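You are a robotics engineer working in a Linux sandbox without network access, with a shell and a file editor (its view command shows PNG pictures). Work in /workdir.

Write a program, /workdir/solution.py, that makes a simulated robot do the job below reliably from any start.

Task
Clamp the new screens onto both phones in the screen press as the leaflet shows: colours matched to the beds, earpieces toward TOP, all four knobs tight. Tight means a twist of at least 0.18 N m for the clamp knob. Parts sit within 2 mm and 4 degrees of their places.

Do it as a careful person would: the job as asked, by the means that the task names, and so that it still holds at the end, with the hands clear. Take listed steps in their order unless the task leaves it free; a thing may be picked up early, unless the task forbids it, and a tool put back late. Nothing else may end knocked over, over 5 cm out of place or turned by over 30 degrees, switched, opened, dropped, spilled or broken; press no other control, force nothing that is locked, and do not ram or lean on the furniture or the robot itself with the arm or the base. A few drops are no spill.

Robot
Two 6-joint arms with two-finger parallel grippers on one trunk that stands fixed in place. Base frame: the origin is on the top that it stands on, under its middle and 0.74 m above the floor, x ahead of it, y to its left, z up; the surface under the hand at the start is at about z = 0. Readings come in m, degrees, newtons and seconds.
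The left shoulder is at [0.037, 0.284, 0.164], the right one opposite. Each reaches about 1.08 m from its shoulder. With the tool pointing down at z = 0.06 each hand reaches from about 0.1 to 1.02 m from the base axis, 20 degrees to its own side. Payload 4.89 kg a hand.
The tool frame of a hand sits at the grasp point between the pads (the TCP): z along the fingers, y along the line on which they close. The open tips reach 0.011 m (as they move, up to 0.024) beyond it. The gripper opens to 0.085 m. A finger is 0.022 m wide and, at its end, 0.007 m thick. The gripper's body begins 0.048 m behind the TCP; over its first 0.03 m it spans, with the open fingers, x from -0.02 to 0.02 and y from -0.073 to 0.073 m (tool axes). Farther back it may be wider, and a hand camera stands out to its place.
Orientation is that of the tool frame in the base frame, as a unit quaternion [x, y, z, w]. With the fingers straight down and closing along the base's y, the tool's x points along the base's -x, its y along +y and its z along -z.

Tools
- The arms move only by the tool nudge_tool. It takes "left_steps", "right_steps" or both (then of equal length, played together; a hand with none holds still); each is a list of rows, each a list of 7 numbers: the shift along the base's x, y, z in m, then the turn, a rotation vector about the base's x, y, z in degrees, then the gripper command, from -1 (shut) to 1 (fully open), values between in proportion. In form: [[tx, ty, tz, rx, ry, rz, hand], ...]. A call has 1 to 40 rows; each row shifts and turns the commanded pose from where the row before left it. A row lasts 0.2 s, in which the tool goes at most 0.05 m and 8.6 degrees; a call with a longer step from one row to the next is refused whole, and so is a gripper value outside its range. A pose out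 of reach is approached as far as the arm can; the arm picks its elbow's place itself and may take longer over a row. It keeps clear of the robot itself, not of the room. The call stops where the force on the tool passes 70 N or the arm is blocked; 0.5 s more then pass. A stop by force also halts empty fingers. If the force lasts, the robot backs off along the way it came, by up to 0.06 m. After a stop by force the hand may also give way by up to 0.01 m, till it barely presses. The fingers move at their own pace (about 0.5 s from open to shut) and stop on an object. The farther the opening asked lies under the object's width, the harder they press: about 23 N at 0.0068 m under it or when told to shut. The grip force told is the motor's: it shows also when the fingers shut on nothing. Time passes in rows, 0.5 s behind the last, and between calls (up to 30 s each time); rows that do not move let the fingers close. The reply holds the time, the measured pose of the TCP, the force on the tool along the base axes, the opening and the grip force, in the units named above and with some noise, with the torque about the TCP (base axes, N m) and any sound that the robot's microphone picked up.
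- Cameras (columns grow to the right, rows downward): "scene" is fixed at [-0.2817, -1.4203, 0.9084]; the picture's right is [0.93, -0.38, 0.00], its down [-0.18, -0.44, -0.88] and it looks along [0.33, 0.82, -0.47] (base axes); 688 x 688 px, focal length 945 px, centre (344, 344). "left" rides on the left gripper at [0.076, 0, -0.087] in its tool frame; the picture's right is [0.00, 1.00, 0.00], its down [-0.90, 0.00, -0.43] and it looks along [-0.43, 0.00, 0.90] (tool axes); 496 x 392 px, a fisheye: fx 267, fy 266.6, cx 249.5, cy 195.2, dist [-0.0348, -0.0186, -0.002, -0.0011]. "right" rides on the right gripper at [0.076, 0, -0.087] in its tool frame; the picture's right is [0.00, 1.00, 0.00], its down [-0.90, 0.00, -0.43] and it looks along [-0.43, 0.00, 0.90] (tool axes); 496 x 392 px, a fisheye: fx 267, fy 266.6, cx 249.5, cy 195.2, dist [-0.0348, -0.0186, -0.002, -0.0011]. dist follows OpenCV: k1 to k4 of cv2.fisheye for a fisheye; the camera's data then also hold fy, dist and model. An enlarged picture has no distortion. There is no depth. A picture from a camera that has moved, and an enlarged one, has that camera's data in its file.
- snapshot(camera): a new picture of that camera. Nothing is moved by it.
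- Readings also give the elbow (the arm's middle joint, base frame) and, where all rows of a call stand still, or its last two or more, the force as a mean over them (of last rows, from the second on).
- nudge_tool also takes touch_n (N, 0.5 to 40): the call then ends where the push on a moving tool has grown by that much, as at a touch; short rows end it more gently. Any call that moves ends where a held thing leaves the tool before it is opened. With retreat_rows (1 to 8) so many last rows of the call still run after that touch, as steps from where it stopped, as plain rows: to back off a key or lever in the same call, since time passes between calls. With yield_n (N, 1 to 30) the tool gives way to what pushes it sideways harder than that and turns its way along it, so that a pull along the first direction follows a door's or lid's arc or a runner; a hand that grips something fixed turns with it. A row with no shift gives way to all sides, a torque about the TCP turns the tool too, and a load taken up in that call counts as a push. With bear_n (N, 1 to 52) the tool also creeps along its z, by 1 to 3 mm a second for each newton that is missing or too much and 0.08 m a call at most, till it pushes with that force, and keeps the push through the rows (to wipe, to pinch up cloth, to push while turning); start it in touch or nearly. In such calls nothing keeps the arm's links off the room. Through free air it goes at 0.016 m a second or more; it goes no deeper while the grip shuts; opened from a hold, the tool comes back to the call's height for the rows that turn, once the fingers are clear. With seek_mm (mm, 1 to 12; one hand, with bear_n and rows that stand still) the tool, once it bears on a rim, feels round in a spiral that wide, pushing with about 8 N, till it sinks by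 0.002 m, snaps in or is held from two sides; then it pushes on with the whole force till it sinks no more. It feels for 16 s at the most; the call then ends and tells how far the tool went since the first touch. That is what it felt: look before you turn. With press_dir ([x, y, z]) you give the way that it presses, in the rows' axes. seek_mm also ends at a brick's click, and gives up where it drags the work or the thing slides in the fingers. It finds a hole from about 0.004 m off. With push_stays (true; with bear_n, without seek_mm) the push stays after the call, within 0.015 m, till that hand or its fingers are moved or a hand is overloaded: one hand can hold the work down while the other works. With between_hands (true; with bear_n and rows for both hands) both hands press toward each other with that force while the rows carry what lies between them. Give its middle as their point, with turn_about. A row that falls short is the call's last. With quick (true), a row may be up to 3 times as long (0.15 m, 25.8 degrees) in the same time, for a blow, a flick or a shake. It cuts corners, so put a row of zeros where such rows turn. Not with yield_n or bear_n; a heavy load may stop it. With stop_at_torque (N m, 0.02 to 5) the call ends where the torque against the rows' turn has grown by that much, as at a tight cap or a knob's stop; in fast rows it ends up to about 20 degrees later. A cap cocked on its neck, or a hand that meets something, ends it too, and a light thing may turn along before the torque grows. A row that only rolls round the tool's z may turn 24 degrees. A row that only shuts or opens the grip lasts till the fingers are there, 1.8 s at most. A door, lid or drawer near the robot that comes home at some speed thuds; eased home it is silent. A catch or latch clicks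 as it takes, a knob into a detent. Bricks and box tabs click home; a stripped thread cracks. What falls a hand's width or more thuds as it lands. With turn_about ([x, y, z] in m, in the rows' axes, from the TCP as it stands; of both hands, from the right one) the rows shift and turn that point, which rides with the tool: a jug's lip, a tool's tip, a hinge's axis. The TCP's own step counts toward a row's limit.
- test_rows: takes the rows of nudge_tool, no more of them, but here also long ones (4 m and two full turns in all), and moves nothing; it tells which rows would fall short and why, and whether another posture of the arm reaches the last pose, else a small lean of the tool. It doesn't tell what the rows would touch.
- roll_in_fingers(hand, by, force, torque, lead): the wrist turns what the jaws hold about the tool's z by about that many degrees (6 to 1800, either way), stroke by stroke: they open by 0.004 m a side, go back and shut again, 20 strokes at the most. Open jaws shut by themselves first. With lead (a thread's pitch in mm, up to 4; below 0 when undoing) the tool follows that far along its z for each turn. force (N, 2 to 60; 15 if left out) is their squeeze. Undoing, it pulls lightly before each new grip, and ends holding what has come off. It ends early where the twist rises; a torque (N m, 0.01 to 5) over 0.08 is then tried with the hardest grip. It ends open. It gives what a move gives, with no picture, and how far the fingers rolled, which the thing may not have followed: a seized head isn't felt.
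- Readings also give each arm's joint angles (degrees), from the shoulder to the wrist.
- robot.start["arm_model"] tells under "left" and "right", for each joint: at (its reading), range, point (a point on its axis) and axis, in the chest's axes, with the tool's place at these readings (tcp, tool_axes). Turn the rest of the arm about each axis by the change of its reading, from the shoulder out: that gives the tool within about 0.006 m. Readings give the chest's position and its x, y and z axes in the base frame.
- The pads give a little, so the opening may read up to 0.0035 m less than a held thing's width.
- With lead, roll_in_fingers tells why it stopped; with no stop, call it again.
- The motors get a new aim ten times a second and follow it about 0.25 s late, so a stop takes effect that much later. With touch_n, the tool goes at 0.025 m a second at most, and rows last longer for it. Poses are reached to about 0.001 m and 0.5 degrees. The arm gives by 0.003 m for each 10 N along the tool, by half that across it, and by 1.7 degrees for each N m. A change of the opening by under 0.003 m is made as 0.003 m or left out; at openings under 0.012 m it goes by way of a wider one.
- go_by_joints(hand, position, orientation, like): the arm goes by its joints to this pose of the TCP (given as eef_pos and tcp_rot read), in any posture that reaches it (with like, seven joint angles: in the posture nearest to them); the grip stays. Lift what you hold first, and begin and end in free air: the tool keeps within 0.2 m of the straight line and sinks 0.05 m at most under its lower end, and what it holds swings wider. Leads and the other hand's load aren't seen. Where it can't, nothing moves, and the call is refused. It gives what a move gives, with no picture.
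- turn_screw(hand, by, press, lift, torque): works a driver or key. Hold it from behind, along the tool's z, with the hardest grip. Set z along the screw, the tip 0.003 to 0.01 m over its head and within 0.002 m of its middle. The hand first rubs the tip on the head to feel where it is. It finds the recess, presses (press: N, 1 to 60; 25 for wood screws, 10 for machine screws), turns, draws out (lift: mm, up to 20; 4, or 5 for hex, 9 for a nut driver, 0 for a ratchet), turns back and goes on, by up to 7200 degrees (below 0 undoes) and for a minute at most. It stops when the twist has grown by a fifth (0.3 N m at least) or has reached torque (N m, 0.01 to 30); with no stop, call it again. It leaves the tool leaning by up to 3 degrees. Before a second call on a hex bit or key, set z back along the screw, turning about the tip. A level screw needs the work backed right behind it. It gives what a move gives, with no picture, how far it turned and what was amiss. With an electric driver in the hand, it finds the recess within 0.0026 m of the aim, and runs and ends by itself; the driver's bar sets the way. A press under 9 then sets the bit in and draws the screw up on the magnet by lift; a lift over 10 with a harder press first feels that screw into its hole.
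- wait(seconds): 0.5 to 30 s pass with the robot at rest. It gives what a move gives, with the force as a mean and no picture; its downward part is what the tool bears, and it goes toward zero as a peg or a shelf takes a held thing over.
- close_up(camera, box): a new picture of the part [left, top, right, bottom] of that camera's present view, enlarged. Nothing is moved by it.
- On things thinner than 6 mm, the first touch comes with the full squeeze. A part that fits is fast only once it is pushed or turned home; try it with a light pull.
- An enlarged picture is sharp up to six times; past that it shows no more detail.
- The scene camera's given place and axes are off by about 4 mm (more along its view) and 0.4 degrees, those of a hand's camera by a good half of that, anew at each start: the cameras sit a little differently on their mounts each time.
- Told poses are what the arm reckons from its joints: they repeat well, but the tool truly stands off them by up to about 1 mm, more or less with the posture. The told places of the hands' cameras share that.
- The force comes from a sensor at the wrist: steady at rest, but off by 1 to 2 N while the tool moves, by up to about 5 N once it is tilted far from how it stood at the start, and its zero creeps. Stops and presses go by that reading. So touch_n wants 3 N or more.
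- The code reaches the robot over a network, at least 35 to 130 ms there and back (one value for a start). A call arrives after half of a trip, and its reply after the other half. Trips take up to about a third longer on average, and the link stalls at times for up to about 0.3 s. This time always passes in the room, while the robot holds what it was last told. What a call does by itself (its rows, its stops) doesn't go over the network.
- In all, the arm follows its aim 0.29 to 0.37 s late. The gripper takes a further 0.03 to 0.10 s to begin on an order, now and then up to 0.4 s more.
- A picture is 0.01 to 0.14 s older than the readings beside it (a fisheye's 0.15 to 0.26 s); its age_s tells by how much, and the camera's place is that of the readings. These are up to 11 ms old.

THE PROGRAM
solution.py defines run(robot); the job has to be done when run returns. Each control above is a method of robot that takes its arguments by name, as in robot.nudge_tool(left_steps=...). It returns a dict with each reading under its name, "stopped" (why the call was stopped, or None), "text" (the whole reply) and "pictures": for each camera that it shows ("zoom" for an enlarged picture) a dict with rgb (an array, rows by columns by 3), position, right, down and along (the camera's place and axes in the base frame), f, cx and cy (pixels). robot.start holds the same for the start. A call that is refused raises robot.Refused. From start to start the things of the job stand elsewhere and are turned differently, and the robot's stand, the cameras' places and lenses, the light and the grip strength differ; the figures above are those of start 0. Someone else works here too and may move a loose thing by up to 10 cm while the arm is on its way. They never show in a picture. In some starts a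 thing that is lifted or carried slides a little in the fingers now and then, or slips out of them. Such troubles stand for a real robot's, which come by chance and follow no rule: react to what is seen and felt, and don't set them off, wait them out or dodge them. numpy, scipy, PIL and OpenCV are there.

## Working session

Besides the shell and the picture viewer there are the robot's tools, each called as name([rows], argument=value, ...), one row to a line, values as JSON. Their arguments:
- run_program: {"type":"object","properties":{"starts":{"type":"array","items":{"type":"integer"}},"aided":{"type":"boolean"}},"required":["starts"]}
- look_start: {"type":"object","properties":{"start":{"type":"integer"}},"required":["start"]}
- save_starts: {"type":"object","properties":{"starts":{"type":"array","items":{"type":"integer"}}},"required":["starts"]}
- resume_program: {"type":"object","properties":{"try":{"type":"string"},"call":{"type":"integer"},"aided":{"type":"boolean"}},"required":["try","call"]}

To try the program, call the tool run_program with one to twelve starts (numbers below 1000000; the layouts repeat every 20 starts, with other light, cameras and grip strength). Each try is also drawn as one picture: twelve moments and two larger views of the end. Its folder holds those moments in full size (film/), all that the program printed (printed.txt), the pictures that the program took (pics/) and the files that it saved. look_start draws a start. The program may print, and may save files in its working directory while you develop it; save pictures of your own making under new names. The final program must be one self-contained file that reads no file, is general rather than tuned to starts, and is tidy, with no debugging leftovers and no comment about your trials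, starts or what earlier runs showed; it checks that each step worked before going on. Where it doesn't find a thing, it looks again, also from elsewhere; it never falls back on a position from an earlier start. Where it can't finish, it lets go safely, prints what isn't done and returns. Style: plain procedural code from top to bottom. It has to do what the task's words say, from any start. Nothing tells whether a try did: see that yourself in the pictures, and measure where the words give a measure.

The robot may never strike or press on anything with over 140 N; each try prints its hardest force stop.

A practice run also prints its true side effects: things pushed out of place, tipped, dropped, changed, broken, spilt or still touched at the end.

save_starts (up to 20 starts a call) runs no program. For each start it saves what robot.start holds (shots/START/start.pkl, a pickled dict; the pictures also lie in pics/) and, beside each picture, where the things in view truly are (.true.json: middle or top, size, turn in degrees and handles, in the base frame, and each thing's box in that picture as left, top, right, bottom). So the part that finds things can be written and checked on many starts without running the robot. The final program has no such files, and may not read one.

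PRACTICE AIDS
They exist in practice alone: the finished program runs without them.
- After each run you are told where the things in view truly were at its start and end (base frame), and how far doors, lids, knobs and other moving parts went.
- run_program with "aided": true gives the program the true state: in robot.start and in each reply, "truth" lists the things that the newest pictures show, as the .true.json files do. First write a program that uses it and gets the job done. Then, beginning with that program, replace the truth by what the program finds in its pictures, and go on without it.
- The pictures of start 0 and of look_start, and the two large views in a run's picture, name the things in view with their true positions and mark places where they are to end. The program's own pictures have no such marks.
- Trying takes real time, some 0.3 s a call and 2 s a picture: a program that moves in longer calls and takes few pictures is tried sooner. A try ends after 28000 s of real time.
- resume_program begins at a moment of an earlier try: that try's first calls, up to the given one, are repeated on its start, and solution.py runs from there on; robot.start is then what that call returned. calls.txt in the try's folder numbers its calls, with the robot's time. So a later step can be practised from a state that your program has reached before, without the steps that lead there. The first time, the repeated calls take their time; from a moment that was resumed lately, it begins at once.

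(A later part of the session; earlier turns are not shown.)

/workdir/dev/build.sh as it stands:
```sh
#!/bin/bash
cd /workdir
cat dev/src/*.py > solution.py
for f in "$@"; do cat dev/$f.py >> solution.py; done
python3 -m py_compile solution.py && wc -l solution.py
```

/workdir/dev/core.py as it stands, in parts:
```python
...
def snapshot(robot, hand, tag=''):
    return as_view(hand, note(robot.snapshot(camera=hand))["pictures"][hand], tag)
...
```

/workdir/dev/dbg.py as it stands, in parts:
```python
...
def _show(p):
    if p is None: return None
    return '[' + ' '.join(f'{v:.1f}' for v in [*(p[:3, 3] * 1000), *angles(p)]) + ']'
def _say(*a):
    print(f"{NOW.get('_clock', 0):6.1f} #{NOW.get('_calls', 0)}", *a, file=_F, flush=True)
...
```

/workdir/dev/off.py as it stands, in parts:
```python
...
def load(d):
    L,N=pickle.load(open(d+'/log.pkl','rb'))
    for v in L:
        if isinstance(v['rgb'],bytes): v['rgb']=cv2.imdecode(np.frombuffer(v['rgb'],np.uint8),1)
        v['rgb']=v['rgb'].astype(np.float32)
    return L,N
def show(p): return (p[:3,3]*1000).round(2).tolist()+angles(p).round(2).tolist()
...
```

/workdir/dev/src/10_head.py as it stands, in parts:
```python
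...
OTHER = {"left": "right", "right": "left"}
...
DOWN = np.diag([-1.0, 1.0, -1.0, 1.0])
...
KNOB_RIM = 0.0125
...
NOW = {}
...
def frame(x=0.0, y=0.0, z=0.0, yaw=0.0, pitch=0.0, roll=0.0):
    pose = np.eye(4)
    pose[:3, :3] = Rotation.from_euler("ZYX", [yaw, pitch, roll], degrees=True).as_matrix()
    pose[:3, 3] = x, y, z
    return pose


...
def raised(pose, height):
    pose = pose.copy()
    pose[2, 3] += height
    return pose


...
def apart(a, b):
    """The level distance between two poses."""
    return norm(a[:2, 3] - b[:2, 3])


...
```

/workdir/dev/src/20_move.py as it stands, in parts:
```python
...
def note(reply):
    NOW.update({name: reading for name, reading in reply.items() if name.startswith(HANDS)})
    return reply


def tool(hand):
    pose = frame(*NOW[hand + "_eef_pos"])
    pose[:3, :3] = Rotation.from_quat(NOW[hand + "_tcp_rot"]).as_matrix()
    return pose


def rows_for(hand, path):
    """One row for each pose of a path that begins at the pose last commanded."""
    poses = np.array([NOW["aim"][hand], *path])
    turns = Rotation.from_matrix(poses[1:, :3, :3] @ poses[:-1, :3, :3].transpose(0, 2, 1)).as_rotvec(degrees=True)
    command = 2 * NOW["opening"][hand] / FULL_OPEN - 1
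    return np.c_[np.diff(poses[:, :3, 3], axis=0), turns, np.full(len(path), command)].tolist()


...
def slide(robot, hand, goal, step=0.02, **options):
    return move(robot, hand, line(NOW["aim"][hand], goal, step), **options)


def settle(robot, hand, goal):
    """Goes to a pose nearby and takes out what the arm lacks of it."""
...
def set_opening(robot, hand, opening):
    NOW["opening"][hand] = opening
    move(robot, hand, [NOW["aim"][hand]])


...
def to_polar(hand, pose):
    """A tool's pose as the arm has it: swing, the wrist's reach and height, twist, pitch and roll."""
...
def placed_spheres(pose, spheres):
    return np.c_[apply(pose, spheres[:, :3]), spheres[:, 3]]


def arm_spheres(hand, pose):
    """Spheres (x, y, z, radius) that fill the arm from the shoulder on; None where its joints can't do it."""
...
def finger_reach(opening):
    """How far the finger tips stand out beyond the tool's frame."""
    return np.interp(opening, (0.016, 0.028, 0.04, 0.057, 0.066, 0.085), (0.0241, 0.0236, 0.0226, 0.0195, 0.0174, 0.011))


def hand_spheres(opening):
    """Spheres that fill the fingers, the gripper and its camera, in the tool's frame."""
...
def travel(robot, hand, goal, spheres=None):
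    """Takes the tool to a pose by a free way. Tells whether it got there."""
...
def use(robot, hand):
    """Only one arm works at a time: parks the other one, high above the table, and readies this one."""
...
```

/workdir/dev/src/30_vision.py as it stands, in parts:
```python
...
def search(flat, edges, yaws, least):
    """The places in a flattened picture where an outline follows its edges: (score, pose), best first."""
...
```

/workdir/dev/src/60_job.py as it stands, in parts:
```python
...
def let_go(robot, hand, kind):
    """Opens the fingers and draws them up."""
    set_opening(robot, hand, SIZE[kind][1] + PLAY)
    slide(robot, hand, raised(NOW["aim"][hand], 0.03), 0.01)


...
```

```bash
cd /workdir; grep -v "test\|touch_n" runs/016_start100/dbg.txt | cut -c1-150; cat > dev/t10.py <<'E'
from off import *
import re,collections
L,N=load('runs/015_start100'); NOW.update(N)
D=pickle.load(open('runs/016_start100/reach.pkl','rb'))
rows=[]
for hand,pose,n,text in D:
    ok='every row is in reach' in text
    m=re.search(r'fall short: row ([\d, ]+) \(row \d+: ([^;]*)',text)
    first=int(m.group(1).split(',')[0]) if m else None
    last=bool(m) and int(m.group(1).split(',')[-1])==n
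    arm=arm_spheres(hand,pose); end=placed_spheres(pose,hand_spheres(0.069))
    def cl(a,b): return (cdist(a[:,:3],b[:,:3])-a[:,3:]-b[:,3]).min()
    own=apart(pose,frame(*NOW['base'][hand]))<0.31
    def base(h): return np.array([(*NOW['base'][h],z,0.06) for z in np.linspace(0,0.17,8)]+[(*NOW['base'][h],0,0.076)])
    span=norm((arm[8,:3]-[*NOW['base'][hand],0.164]))
    rows.append((own,ok or not last,m and m.group(2)[:40],cl(end,arm[:7]),cl(end,base(hand)),span,cl(arm[8:10],arm[:7]),cl(end,NOW['parked'][OTHER[hand]]),cl(end,base(OTHER[hand])),cl(end,arm[10:]),hand,pose))
print(collections.Counter((r[0],r[1],r[2]) for r in rows))
for own in (True,False):
    A=np.array([r[3:10] for r in rows if r[0]==own and r[1]]); B=np.array([r[3:10] for r in rows if r[0]==own and not r[1]])
    print(own,'ok mins',np.sort(A,0)[:4]); 
    lim=np.sort(A,0)[1]; rest=[r for r in rows if r[0]==own and not r[1] and (np.array(r[3:10])>=lim).all()]
    print(len(B),'unexplained',len(rest))
    for r in rest[:22]: print('   ',np.array(r[3:10]),r[2],r[10],np.round(show(r[11]@DOWN)[:5]))
E
python3 dev/t10.py
```

```text
1757.0 #652 -0.2 [0.04, -0.09, 0.06] 0.0281 97.0 0.056
1758.3 #654 -2.5 [0.01, -0.08, 0.19] 0.0281 95.0 0.056
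1759.7 #656 -5.6 [-0.18, -0.2, 0.23] 0.0281 92.0 0.056
1761.0 #658 -8.5 [-0.03, -0.18, 0.25] 0.0281 89.0 0.056
1762.3 #660 -11.4 [-0.09, 0.1, 0.2] 0.0281 86.0 0.056
1763.7 #662 -14.6 [0.0, 0.05, 0.22] 0.0281 83.0 0.056
1765.0 #664 -17.5 [-0.17, -0.08, 0.25] 0.0281 80.0 0.056
1785.0 #678 0.2 [-0.17, -0.09, -0.04] 0.0278 37.0 0.057
1786.3 #680 -2.6 [0.04, 0.03, 0.14] 0.0278 37.0 0.057
1787.7 #682 -5.8 [-0.12, -0.11, 0.04] 0.0274 37.0 0.057
1789.0 #684 -8.7 [-0.18, -0.04, 0.26] 0.0274 36.0 0.057
1790.4 #686 -11.4 [-0.12, 0.01, 0.25] 0.0274 36.0 0.057
1791.7 #688 -14.4 [0.06, 0.15, 0.29] 0.0274 34.0 0.057
1793.0 #690 -17.4 [-0.22, -0.24, 0.34] 0.0274 31.0 0.057
1812.9 #704 -0.1 [-0.12, 0.25, -0.04] 0.0274 -159.0 0.057
1814.2 #706 -2.5 [-0.15, -0.15, 0.33] 0.0274 -159.0 0.057
1815.6 #708 -5.4 [0.06, 0.03, 0.33] 0.0274 -160.0 0.057
1816.9 #710 -8.4 [-0.04, 0.05, 0.39] 0.0274 -163.0 0.057
1818.3 #712 -11.5 [-0.13, -0.25, 0.29] 0.0278 -163.0 0.057
1819.6 #714 -14.6 [0.02, 0.15, 0.19] 0.0278 -163.0 0.057
1821.0 #716 -17.5 [-0.08, 0.04, 0.24] 0.0281 -164.0 0.057
1835.7 #726 0.0 [-0.17, -0.15, 0.04] 0.0281 -152.0 0.057
1837.1 #728 -2.7 [-0.02, -0.25, 0.14] 0.0281 -152.0 0.057
1838.4 #730 -5.7 [-0.09, -0.17, 0.14] 0.0278 -153.0 0.057
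1839.7 #732 -8.9 [-0.11, -0.01, 0.04] 0.0278 -153.0 0.057
1841.1 #734 -11.6 [-0.15, -0.09, 0.16] 0.0274 -153.0 0.057
1842.4 #736 -14.3 [-0.2, -0.18, 0.26] 0.0274 -153.0 0.057
1843.7 #738 -17.6 [-0.13, 0.09, 0.24] 0.0274 -155.0 0.057
Counter({(np.True_, True, None): 169, (np.False_, True, None): 150, (np.True_, False, "the arm would meet the robot's body"): 91, (np.False_, False, 'the arm would meet the other arm'): 86, (np.False_, False, "the arm would meet the robot's body"): 15, (np.False_, True, 'joint 3 at its end (1 is at the shoulder'): 5, (np.False_, False, 'joint 3 at its end (1 is at the shoulder'): 3, (np.False_, True, 'the arm would meet the other arm'): 1})
True ok mins [[0.029 0.026 0.147 0.03  0.321 0.351 0.08 ]
 [0.031 0.033 0.153 0.036 0.338 0.391 0.083]
 [0.032 0.034 0.154 0.036 0.35  0.408 0.083]
 [0.036 0.041 0.154 0.037 0.36  0.409 0.084]]
91 unexplained 7
    [0.052 0.138 0.163 0.045 0.89  0.961 0.122] the arm would meet the robot's body left [ 89. 691.  65.  28. -30.]
    [0.032 0.068 0.171 0.053 0.852 0.896 0.127] the arm would meet the robot's body left [122. 603.  88. 164.   0.]
    [0.053 0.1   0.156 0.039 0.471 0.488 0.122] the arm would meet the robot's body left [  92.  168.   77. -118.  -15.]
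    [0.038 0.05  0.166 0.048 0.489 0.54  0.126] the arm would meet the robot's body left [  59.  220.   80. -111.    0.]
    [0.132 0.127 0.289 0.153 0.349 0.441 0.116] the arm would meet the robot's body right [   6. -208.   94.  113.   30.]
    [0.06  0.034 0.218 0.095 0.826 0.858 0.1  ] the arm would meet the robot's body right [  50. -533.   60.  -85.   45.]
    [0.035 0.071 0.161 0.043 0.856 0.891 0.126] the arm would meet the robot's body right [ 150. -588.   53.   38.  -15.]
False ok mins [[0.237 0.348 0.352 0.201 0.044 0.025 0.062]
 [0.27  0.385 0.373 0.213 0.046 0.027 0.068]
 [0.284 0.422 0.424 0.243 0.052 0.028 0.075]
 [0.289 0.437 0.45  0.255 0.054 0.029 0.083]]
104 unexplained 12
    [0.308 0.679 0.812 0.287 0.21  0.06  0.12 ] joint 3 at its end (1 is at the shoulder left [ 214. -362.   52.  -18.   45.]
    [0.341 0.429 0.434 0.249 0.117 0.181 0.114] the arm would meet the robot's body left [  24. -140.   86.  -39.  -15.]
    [0.296 0.557 0.746 0.287 0.082 0.028 0.125] the arm would meet the other arm left [  95. -244.   61.  -56.   45.]
    [0.322 0.622 0.633 0.287 0.166 0.028 0.095] the arm would meet the robot's body left [ 199. -442.   46.   70.   45.]
    [0.364 0.577 0.587 0.287 0.101 0.029 0.114] the arm would meet the robot's body left [ 114. -317.   34. -126.  -15.]
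    [0.338 0.502 0.664 0.287 0.05  0.031 0.125] the arm would meet the other arm right [ -4. 194.  59.  46.  45.]
    [0.309 0.668 0.807 0.287 0.244 0.093 0.121] joint 3 at its end (1 is at the shoulder right [249. 344.  38.  18.  45.]
    [0.364 0.48  0.499 0.275 0.061 0.134 0.118] the arm would meet the robot's body right [  -1.  187.   70. -159.   15.]
    [0.393 0.656 0.718 0.287 0.134 0.04  0.121] the arm would meet the other arm right [278. 332.  57. -30. -30.]
    [0.363 0.459 0.473 0.265 0.088 0.175 0.118] the arm would meet the robot's body right [-37. 140.  59. -43.   0.]
    [0.385 0.634 0.672 0.287 0.119 0.028 0.123] the arm would meet the other arm right [163. 345.  47. 125.   0.]
    [0.364 0.482 0.505 0.276 0.067 0.115 0.118] the arm would meet the robot's body right [  29.  194.   56. -166.   15.]
```

```bash
cd /workdir; cat > dev/exp1.py <<'E'

def _run(robot):
    NOW.update(_pickle.load(open('/workdir/runs/015_start100/log.pkl', 'rb'))[1])
    note(robot.start)
    hand = 'right'
    use(robot, hand)
    def knobyaw(knob):
        r = note(robot.snapshot(camera=hand))
        k = min((t for t in r['truth'] if 'knob' in t['name']), key=lambda t: norm(np.array(t['centre'][:2]) - knob['pose'][:2, 3]))
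        return k['yaw'], k['centre'][2]
    def tz():
        return round(np.mean([note(robot.wait(seconds=0.5))[hand + '_ft_torque'][2] for _ in range(4)]), 3)
    for knob, torques in zip(NOW['placed'][-4:], ((0.3, 0.35), (0.35, 0.4), (0.35, 0.45), (0.4, 0.5))):
        yaw = to_polar(hand, knob["pose"] @ DOWN)[0] + 45
        gripped = frame(*knob["pose"][:2, 3], 0.067, yaw) @ frame(z=finger_reach(0.028) - KNOB_RIM) @ DOWN
        set_opening(robot, hand, 0.04)
        travel(robot, hand, raised(gripped, 0.04)); settle(robot, hand, raised(gripped, 0.02)); slide(robot, hand, gripped, 0.004, touch_n=5)
        _say('KNOB', knobyaw(knob), tz())
        for t in torques:
            r = note(robot.roll_in_fingers(hand=hand, by=360, force=15, torque=t, lead=1.0))
            NOW['aim'][hand] = tool(hand)
            _say('  ->', t, knobyaw(knob), _show(tool(hand) @ DOWN))
        set_opening(robot, hand, 0)
        for i in range(4):
            slide(robot, hand, NOW['aim'][hand] @ frame(yaw=3))
            _say('     ', tz(), knobyaw(knob))
        let_go(robot, hand, 'knob')
    use(robot, None)
E
dev/build.sh dbg exp1
```

```text
1049 solution.py
```

resume_program(try="015_start100", call=636, aided=true)

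```text
start 100: the program ran to its end; ended at 2012 s after 180 calls; force stops 0; side effects: none; picture: runs/017_start100/film.png
truly, at the start (base frame, m): white phone body middle [0.212, 0.332, 0.015], turned -94.0 degrees; white phone screen middle [0.219, 0.42, 0.012], turned -94.0 degrees; rubber pad middle [0.368, 0.321, 0.013], turned -94.0 degrees; pressure plate middle [0.374, 0.409, 0.014], turned -94.0 degrees; clamp bar middle [0.396, 0.247, 0.005], turned 91.0 degrees; black phone body middle [0.272, -0.048, 0.015], turned -89.0 degrees; black phone screen middle [0.273, -0.136, 0.012], turned -89.0 degrees; rubber pad middle [0.428, -0.047, 0.013], turned -89.0 degrees; pressure plate middle [0.429, -0.135, 0.014], turned -89.0 degrees; clamp bar middle [0.385, -0.395, 0.005], turned -95.0 degrees; clamp knob middle [0.276, 0.567, 0.01], turned 129.0 degrees; clamp knob middle [0.431, 0.551, 0.01], turned 156.0 degrees; clamp knob middle [0.422, -0.258, 0.01], turned -114.0 degrees; clamp knob middle [0.358, -0.316, 0.01], turned -109.0 degrees; press leaflet middle [0.63, 0.08, 0.133], turned -91.0 degrees; ribbed screen rest middle [0.35, -0.092, 0.006], turned -89.0 degrees
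truly, at the end (base frame, m): white phone body middle [0.369, 0.181, 0.02], turned -90.0 degrees; rubber pad middle [0.368, 0.181, 0.028], turned -90.0 degrees; pressure plate middle [0.369, 0.181, 0.033], turned -90.0 degrees; clamp bar middle [0.369, 0.181, 0.041], turned 90.0 degrees; pressure plate middle [0.368, 0.089, 0.033], turned -90.0 degrees; clamp bar middle [0.368, 0.089, 0.041], turned -90.0 degrees; clamp knob middle [0.284, 0.181, 0.055], turned 52.0 degrees; clamp knob middle [0.452, 0.181, 0.057], turned 25.0 degrees; clamp knob middle [0.284, 0.089, 0.057], turned -164.0 degrees; clamp knob middle [0.452, 0.089, 0.057], turned -166.0 degrees
```

```bash
cd /workdir; grep -v "test\|touch_n\| wait " runs/017_start100/dbg.txt | cut -c1-250 | sed "s/roll_in_fingers {.*lead': 1.0}//"
```

```text
1720.2 #647 KNOB (97.0, 0.056) 0.012
1733.1 #648      [0.2839, 0.1812, 0.0787] 0.0425 [-0.7, 0.6, -1.4] fingers rolled: 13.0 | strokes: 2 | stopped: the twist at the wrist rose to the torque asked for
1733.1 #649   -> 0.3 (69.0, 0.056) [283.9 181.2 78.7 82.5 -0.0 -0.2]
1745.0 #650      [0.284, 0.1813, 0.0789] 0.0411 [0.1, 0.8, -1.6] fingers rolled: 0.0 | strokes: 2 | stopped: the twist at the wrist rose to the torque asked for
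1745.0 #651   -> 0.35 (59.0, 0.056) [284.0 181.3 78.9 73.2 -0.0 -0.2]
1752.0 #658       0.138 (57.0, 0.055)
1757.5 #664       0.18 (55.0, 0.055)
1763.0 #670       0.215 (52.0, 0.055)
1768.5 #676       0.202 (49.0, 0.055)
1790.2 #692 KNOB (37.0, 0.057) 0.015
1802.3 #693      [0.452, 0.1814, 0.0779] 0.0425 [-0.2, 1.5, -1.5] fingers rolled: 8.0 | strokes: 2 | stopped: the twist at the wrist rose to the torque asked for
1802.3 #694   -> 0.35 (31.0, 0.057) [452.0 181.4 77.9 75.6 0.2 -0.0]
1814.4 #695      [0.452, 0.1813, 0.078] 0.0414 [-0.2, 0.9, -1.7] fingers rolled: 0.0 | strokes: 2 | stopped: the twist at the wrist rose to the torque asked for
1814.4 #696   -> 0.4 (29.0, 0.057) [452.0 181.3 78.0 72.5 0.1 -0.1]
1821.4 #703       0.125 (28.0, 0.057)
1826.9 #709       0.138 (27.0, 0.057)
1832.4 #715       0.175 (26.0, 0.057)
1837.9 #721       0.098 (25.0, 0.057)
1859.3 #737 KNOB (-159.0, 0.057) 0.01
1871.3 #738      [0.2838, 0.0887, 0.0783] 0.0414 [-0.2, 0.8, -2.1] fingers rolled: 0.0 | strokes: 2 | stopped: the twist at the wrist rose to the torque asked for
1871.3 #739   -> 0.35 (-161.0, 0.057) [283.8 88.7 78.3 93.1 -0.2 -0.0]
1883.7 #740      [0.2838, 0.0889, 0.0783] 0.0414 [-0.3, 0.7, -1.7] fingers rolled: 0.0 | strokes: 2 | stopped: the twist at the wrist rose to the torque asked for
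1883.7 #741   -> 0.45 (-163.0, 0.057) [283.8 88.9 78.3 89.0 -0.1 0.1]
1890.7 #748       0.16 (-163.0, 0.057)
1896.2 #754       0.09 (-164.0, 0.057)
1901.7 #760       0.073 (-164.0, 0.057)
1907.2 #766       0.058 (-164.0, 0.057)
1928.4 #782 KNOB (-152.0, 0.057) 0.018
1941.5 #783      [0.4522, 0.0893, 0.0782] 0.0425 [0.8, 0.2, -1.2] fingers rolled: 0.0 | strokes: 2 | stopped: the twist at the wrist rose to the torque asked for
1941.5 #784   -> 0.4 (-158.0, 0.057) [452.2 89.3 78.2 67.3 0.0 0.0]
1975.0 #785      [0.4521, 0.0886, 0.0771] 0.0407 [-0.1, 1.7, -2.1] fingers rolled: 360.0 | strokes: 5
1975.0 #786   -> 0.5 (-165.0, 0.057) [452.1 88.6 77.1 -53.3 -0.1 -0.1]
1982.0 #793       -0.075 (-165.0, 0.057)
1987.5 #799       0.032 (-165.0, 0.057)
1993.0 #805       0.11 (-165.0, 0.057)
1999.4 #811       0.185 (-166.0, 0.057)
```

```bash
cd /workdir; python3 - <<'E'
p='dev/exp1.py'; s=open(p).read()
s=s.replace("zip(NOW['placed'][-4:], ((0.3, 0.35), (0.35, 0.4), (0.35, 0.45), (0.4, 0.5)))","zip(NOW['placed'][-4:], ((0.38,) * 9, (0.38,) * 3))")
s=s.replace('''        for i in range(4):
            slide(robot, hand, NOW['aim'][hand] @ frame(yaw=3))
            _say('     ', tz(), knobyaw(knob))
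''','''        tq = []
        for i in range(14):
            r = note(robot.r.nudge_tool(**{hand + '_steps': rows_for(hand, [NOW['aim'][hand] @ frame(yaw=2)])})); NOW['aim'][hand] = NOW['aim'][hand] @ frame(yaw=2)
            tq.append((r[hand + '_ft_torque'][2], knobyaw(knob)[0]))
        _say(tq)
''')
open(p,'w').write(s)
E
dev/build.sh dbg exp1
```

```text
1051 solution.py
```

resume_program(try="015_start100", call=636, aided=true)

```text
start 100: the program ran to its end; ended at 2006 s after 114 calls; force stops 0; side effects: none; picture: runs/018_start100/film.png
truly, at the start (base frame, m): white phone body middle [0.212, 0.332, 0.015], turned -94.0 degrees; white phone screen middle [0.219, 0.42, 0.012], turned -94.0 degrees; rubber pad middle [0.368, 0.321, 0.013], turned -94.0 degrees; pressure plate middle [0.374, 0.409, 0.014], turned -94.0 degrees; clamp bar middle [0.396, 0.247, 0.005], turned 91.0 degrees; black phone body middle [0.272, -0.048, 0.015], turned -89.0 degrees; black phone screen middle [0.273, -0.136, 0.012], turned -89.0 degrees; rubber pad middle [0.428, -0.047, 0.013], turned -89.0 degrees; pressure plate middle [0.429, -0.135, 0.014], turned -89.0 degrees; clamp bar middle [0.385, -0.395, 0.005], turned -95.0 degrees; clamp knob middle [0.276, 0.567, 0.01], turned 129.0 degrees; clamp knob middle [0.431, 0.551, 0.01], turned 156.0 degrees; clamp knob middle [0.422, -0.258, 0.01], turned -114.0 degrees; clamp knob middle [0.358, -0.316, 0.01], turned -109.0 degrees; press leaflet middle [0.63, 0.08, 0.133], turned -91.0 degrees; ribbed screen rest middle [0.35, -0.092, 0.006], turned -89.0 degrees
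truly, at the end (base frame, m): white phone body middle [0.368, 0.181, 0.02], turned -90.0 degrees; rubber pad middle [0.368, 0.181, 0.028], turned -90.0 degrees; pressure plate middle [0.368, 0.181, 0.033], turned -90.0 degrees; clamp bar middle [0.368, 0.181, 0.041], turned 90.0 degrees; pressure plate middle [0.368, 0.089, 0.033], turned -90.0 degrees; clamp bar middle [0.368, 0.089, 0.041], turned -90.0 degrees; clamp knob middle [0.284, 0.181, 0.055], turned 43.0 degrees; clamp knob middle [0.452, 0.181, 0.057], turned 25.0 degrees; clamp knob middle [0.284, 0.089, 0.057], turned -159.0 degrees; clamp knob middle [0.452, 0.089, 0.057], turned -152.0 degrees
```

```bash
cd /workdir; grep -v "test\|touch_n\| wait \|roll_in" runs/018_start100/dbg.txt | cut -c1-350
```

```text
1720.2 #647 KNOB (97.0, 0.056) 0.01
1735.8 #649   -> 0.38 (57.0, 0.055) [283.9 180.3 78.6 101.3 -0.1 -0.1]
1747.4 #651   -> 0.38 (49.0, 0.055) [283.8 180.4 78.8 93.5 -0.1 -0.2]
1786.1 #653   -> 0.38 (42.0, 0.055) [283.6 180.7 78.4 54.7 -0.3 -0.2]
1800.2 #655   -> 0.38 (42.0, 0.055) [283.5 180.8 78.6 24.2 -0.2 -0.3]
1813.8 #657   -> 0.38 (42.0, 0.055) [283.2 181.3 78.7 -7.6 -0.2 -0.1]
1849.2 #659   -> 0.38 (42.0, 0.055) [283.7 181.1 78.7 54.4 0.0 -0.3]
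1864.0 #661   -> 0.38 (42.0, 0.055) [283.7 181.1 78.8 22.6 -0.1 -0.2]
1880.3 #663   -> 0.38 (42.0, 0.055) [283.6 181.1 78.7 21.6 -0.1 -0.1]
1893.9 #665   -> 0.38 (42.0, 0.055) [284.1 181.0 78.6 52.2 -0.2 0.2]
1895.5 #680 [(0.4, 41.0), (0.38, 41.0), (0.36, 41.0), (0.32, 41.0), (0.29, 41.0), (0.26, 41.0), (0.24, 41.0), (0.21, 41.0), (0.19, 41.0), (0.14, 41.0), (0.07, 41.0), (0.13, 41.0), (0.25, 41.0), (0.36, 41.0)]
1929.9 #696 KNOB (39.0, 0.057) 0.012
1941.9 #698   -> 0.38 (34.0, 0.057) [451.6 180.8 78.1 79.0 0.1 -0.1]
1954.1 #700   -> 0.38 (31.0, 0.057) [451.6 180.9 78.1 73.9 0.1 -0.2]
1978.8 #702   -> 0.38 (28.0, 0.057) [451.6 181.1 78.1 8.7 -0.1 0.1]
1980.4 #717 [(0.33, 28.0), (0.38, 27.0), (0.26, 27.0), (0.34, 27.0), (0.29, 26.0), (0.29, 26.0), (0.19, 26.0), (0.19, 26.0), (0.2, 25.0), (0.13, 25.0), (0.16, 25.0), (0.07, 25.0), (0.05, 25.0), (0.26, 25.0)]
```

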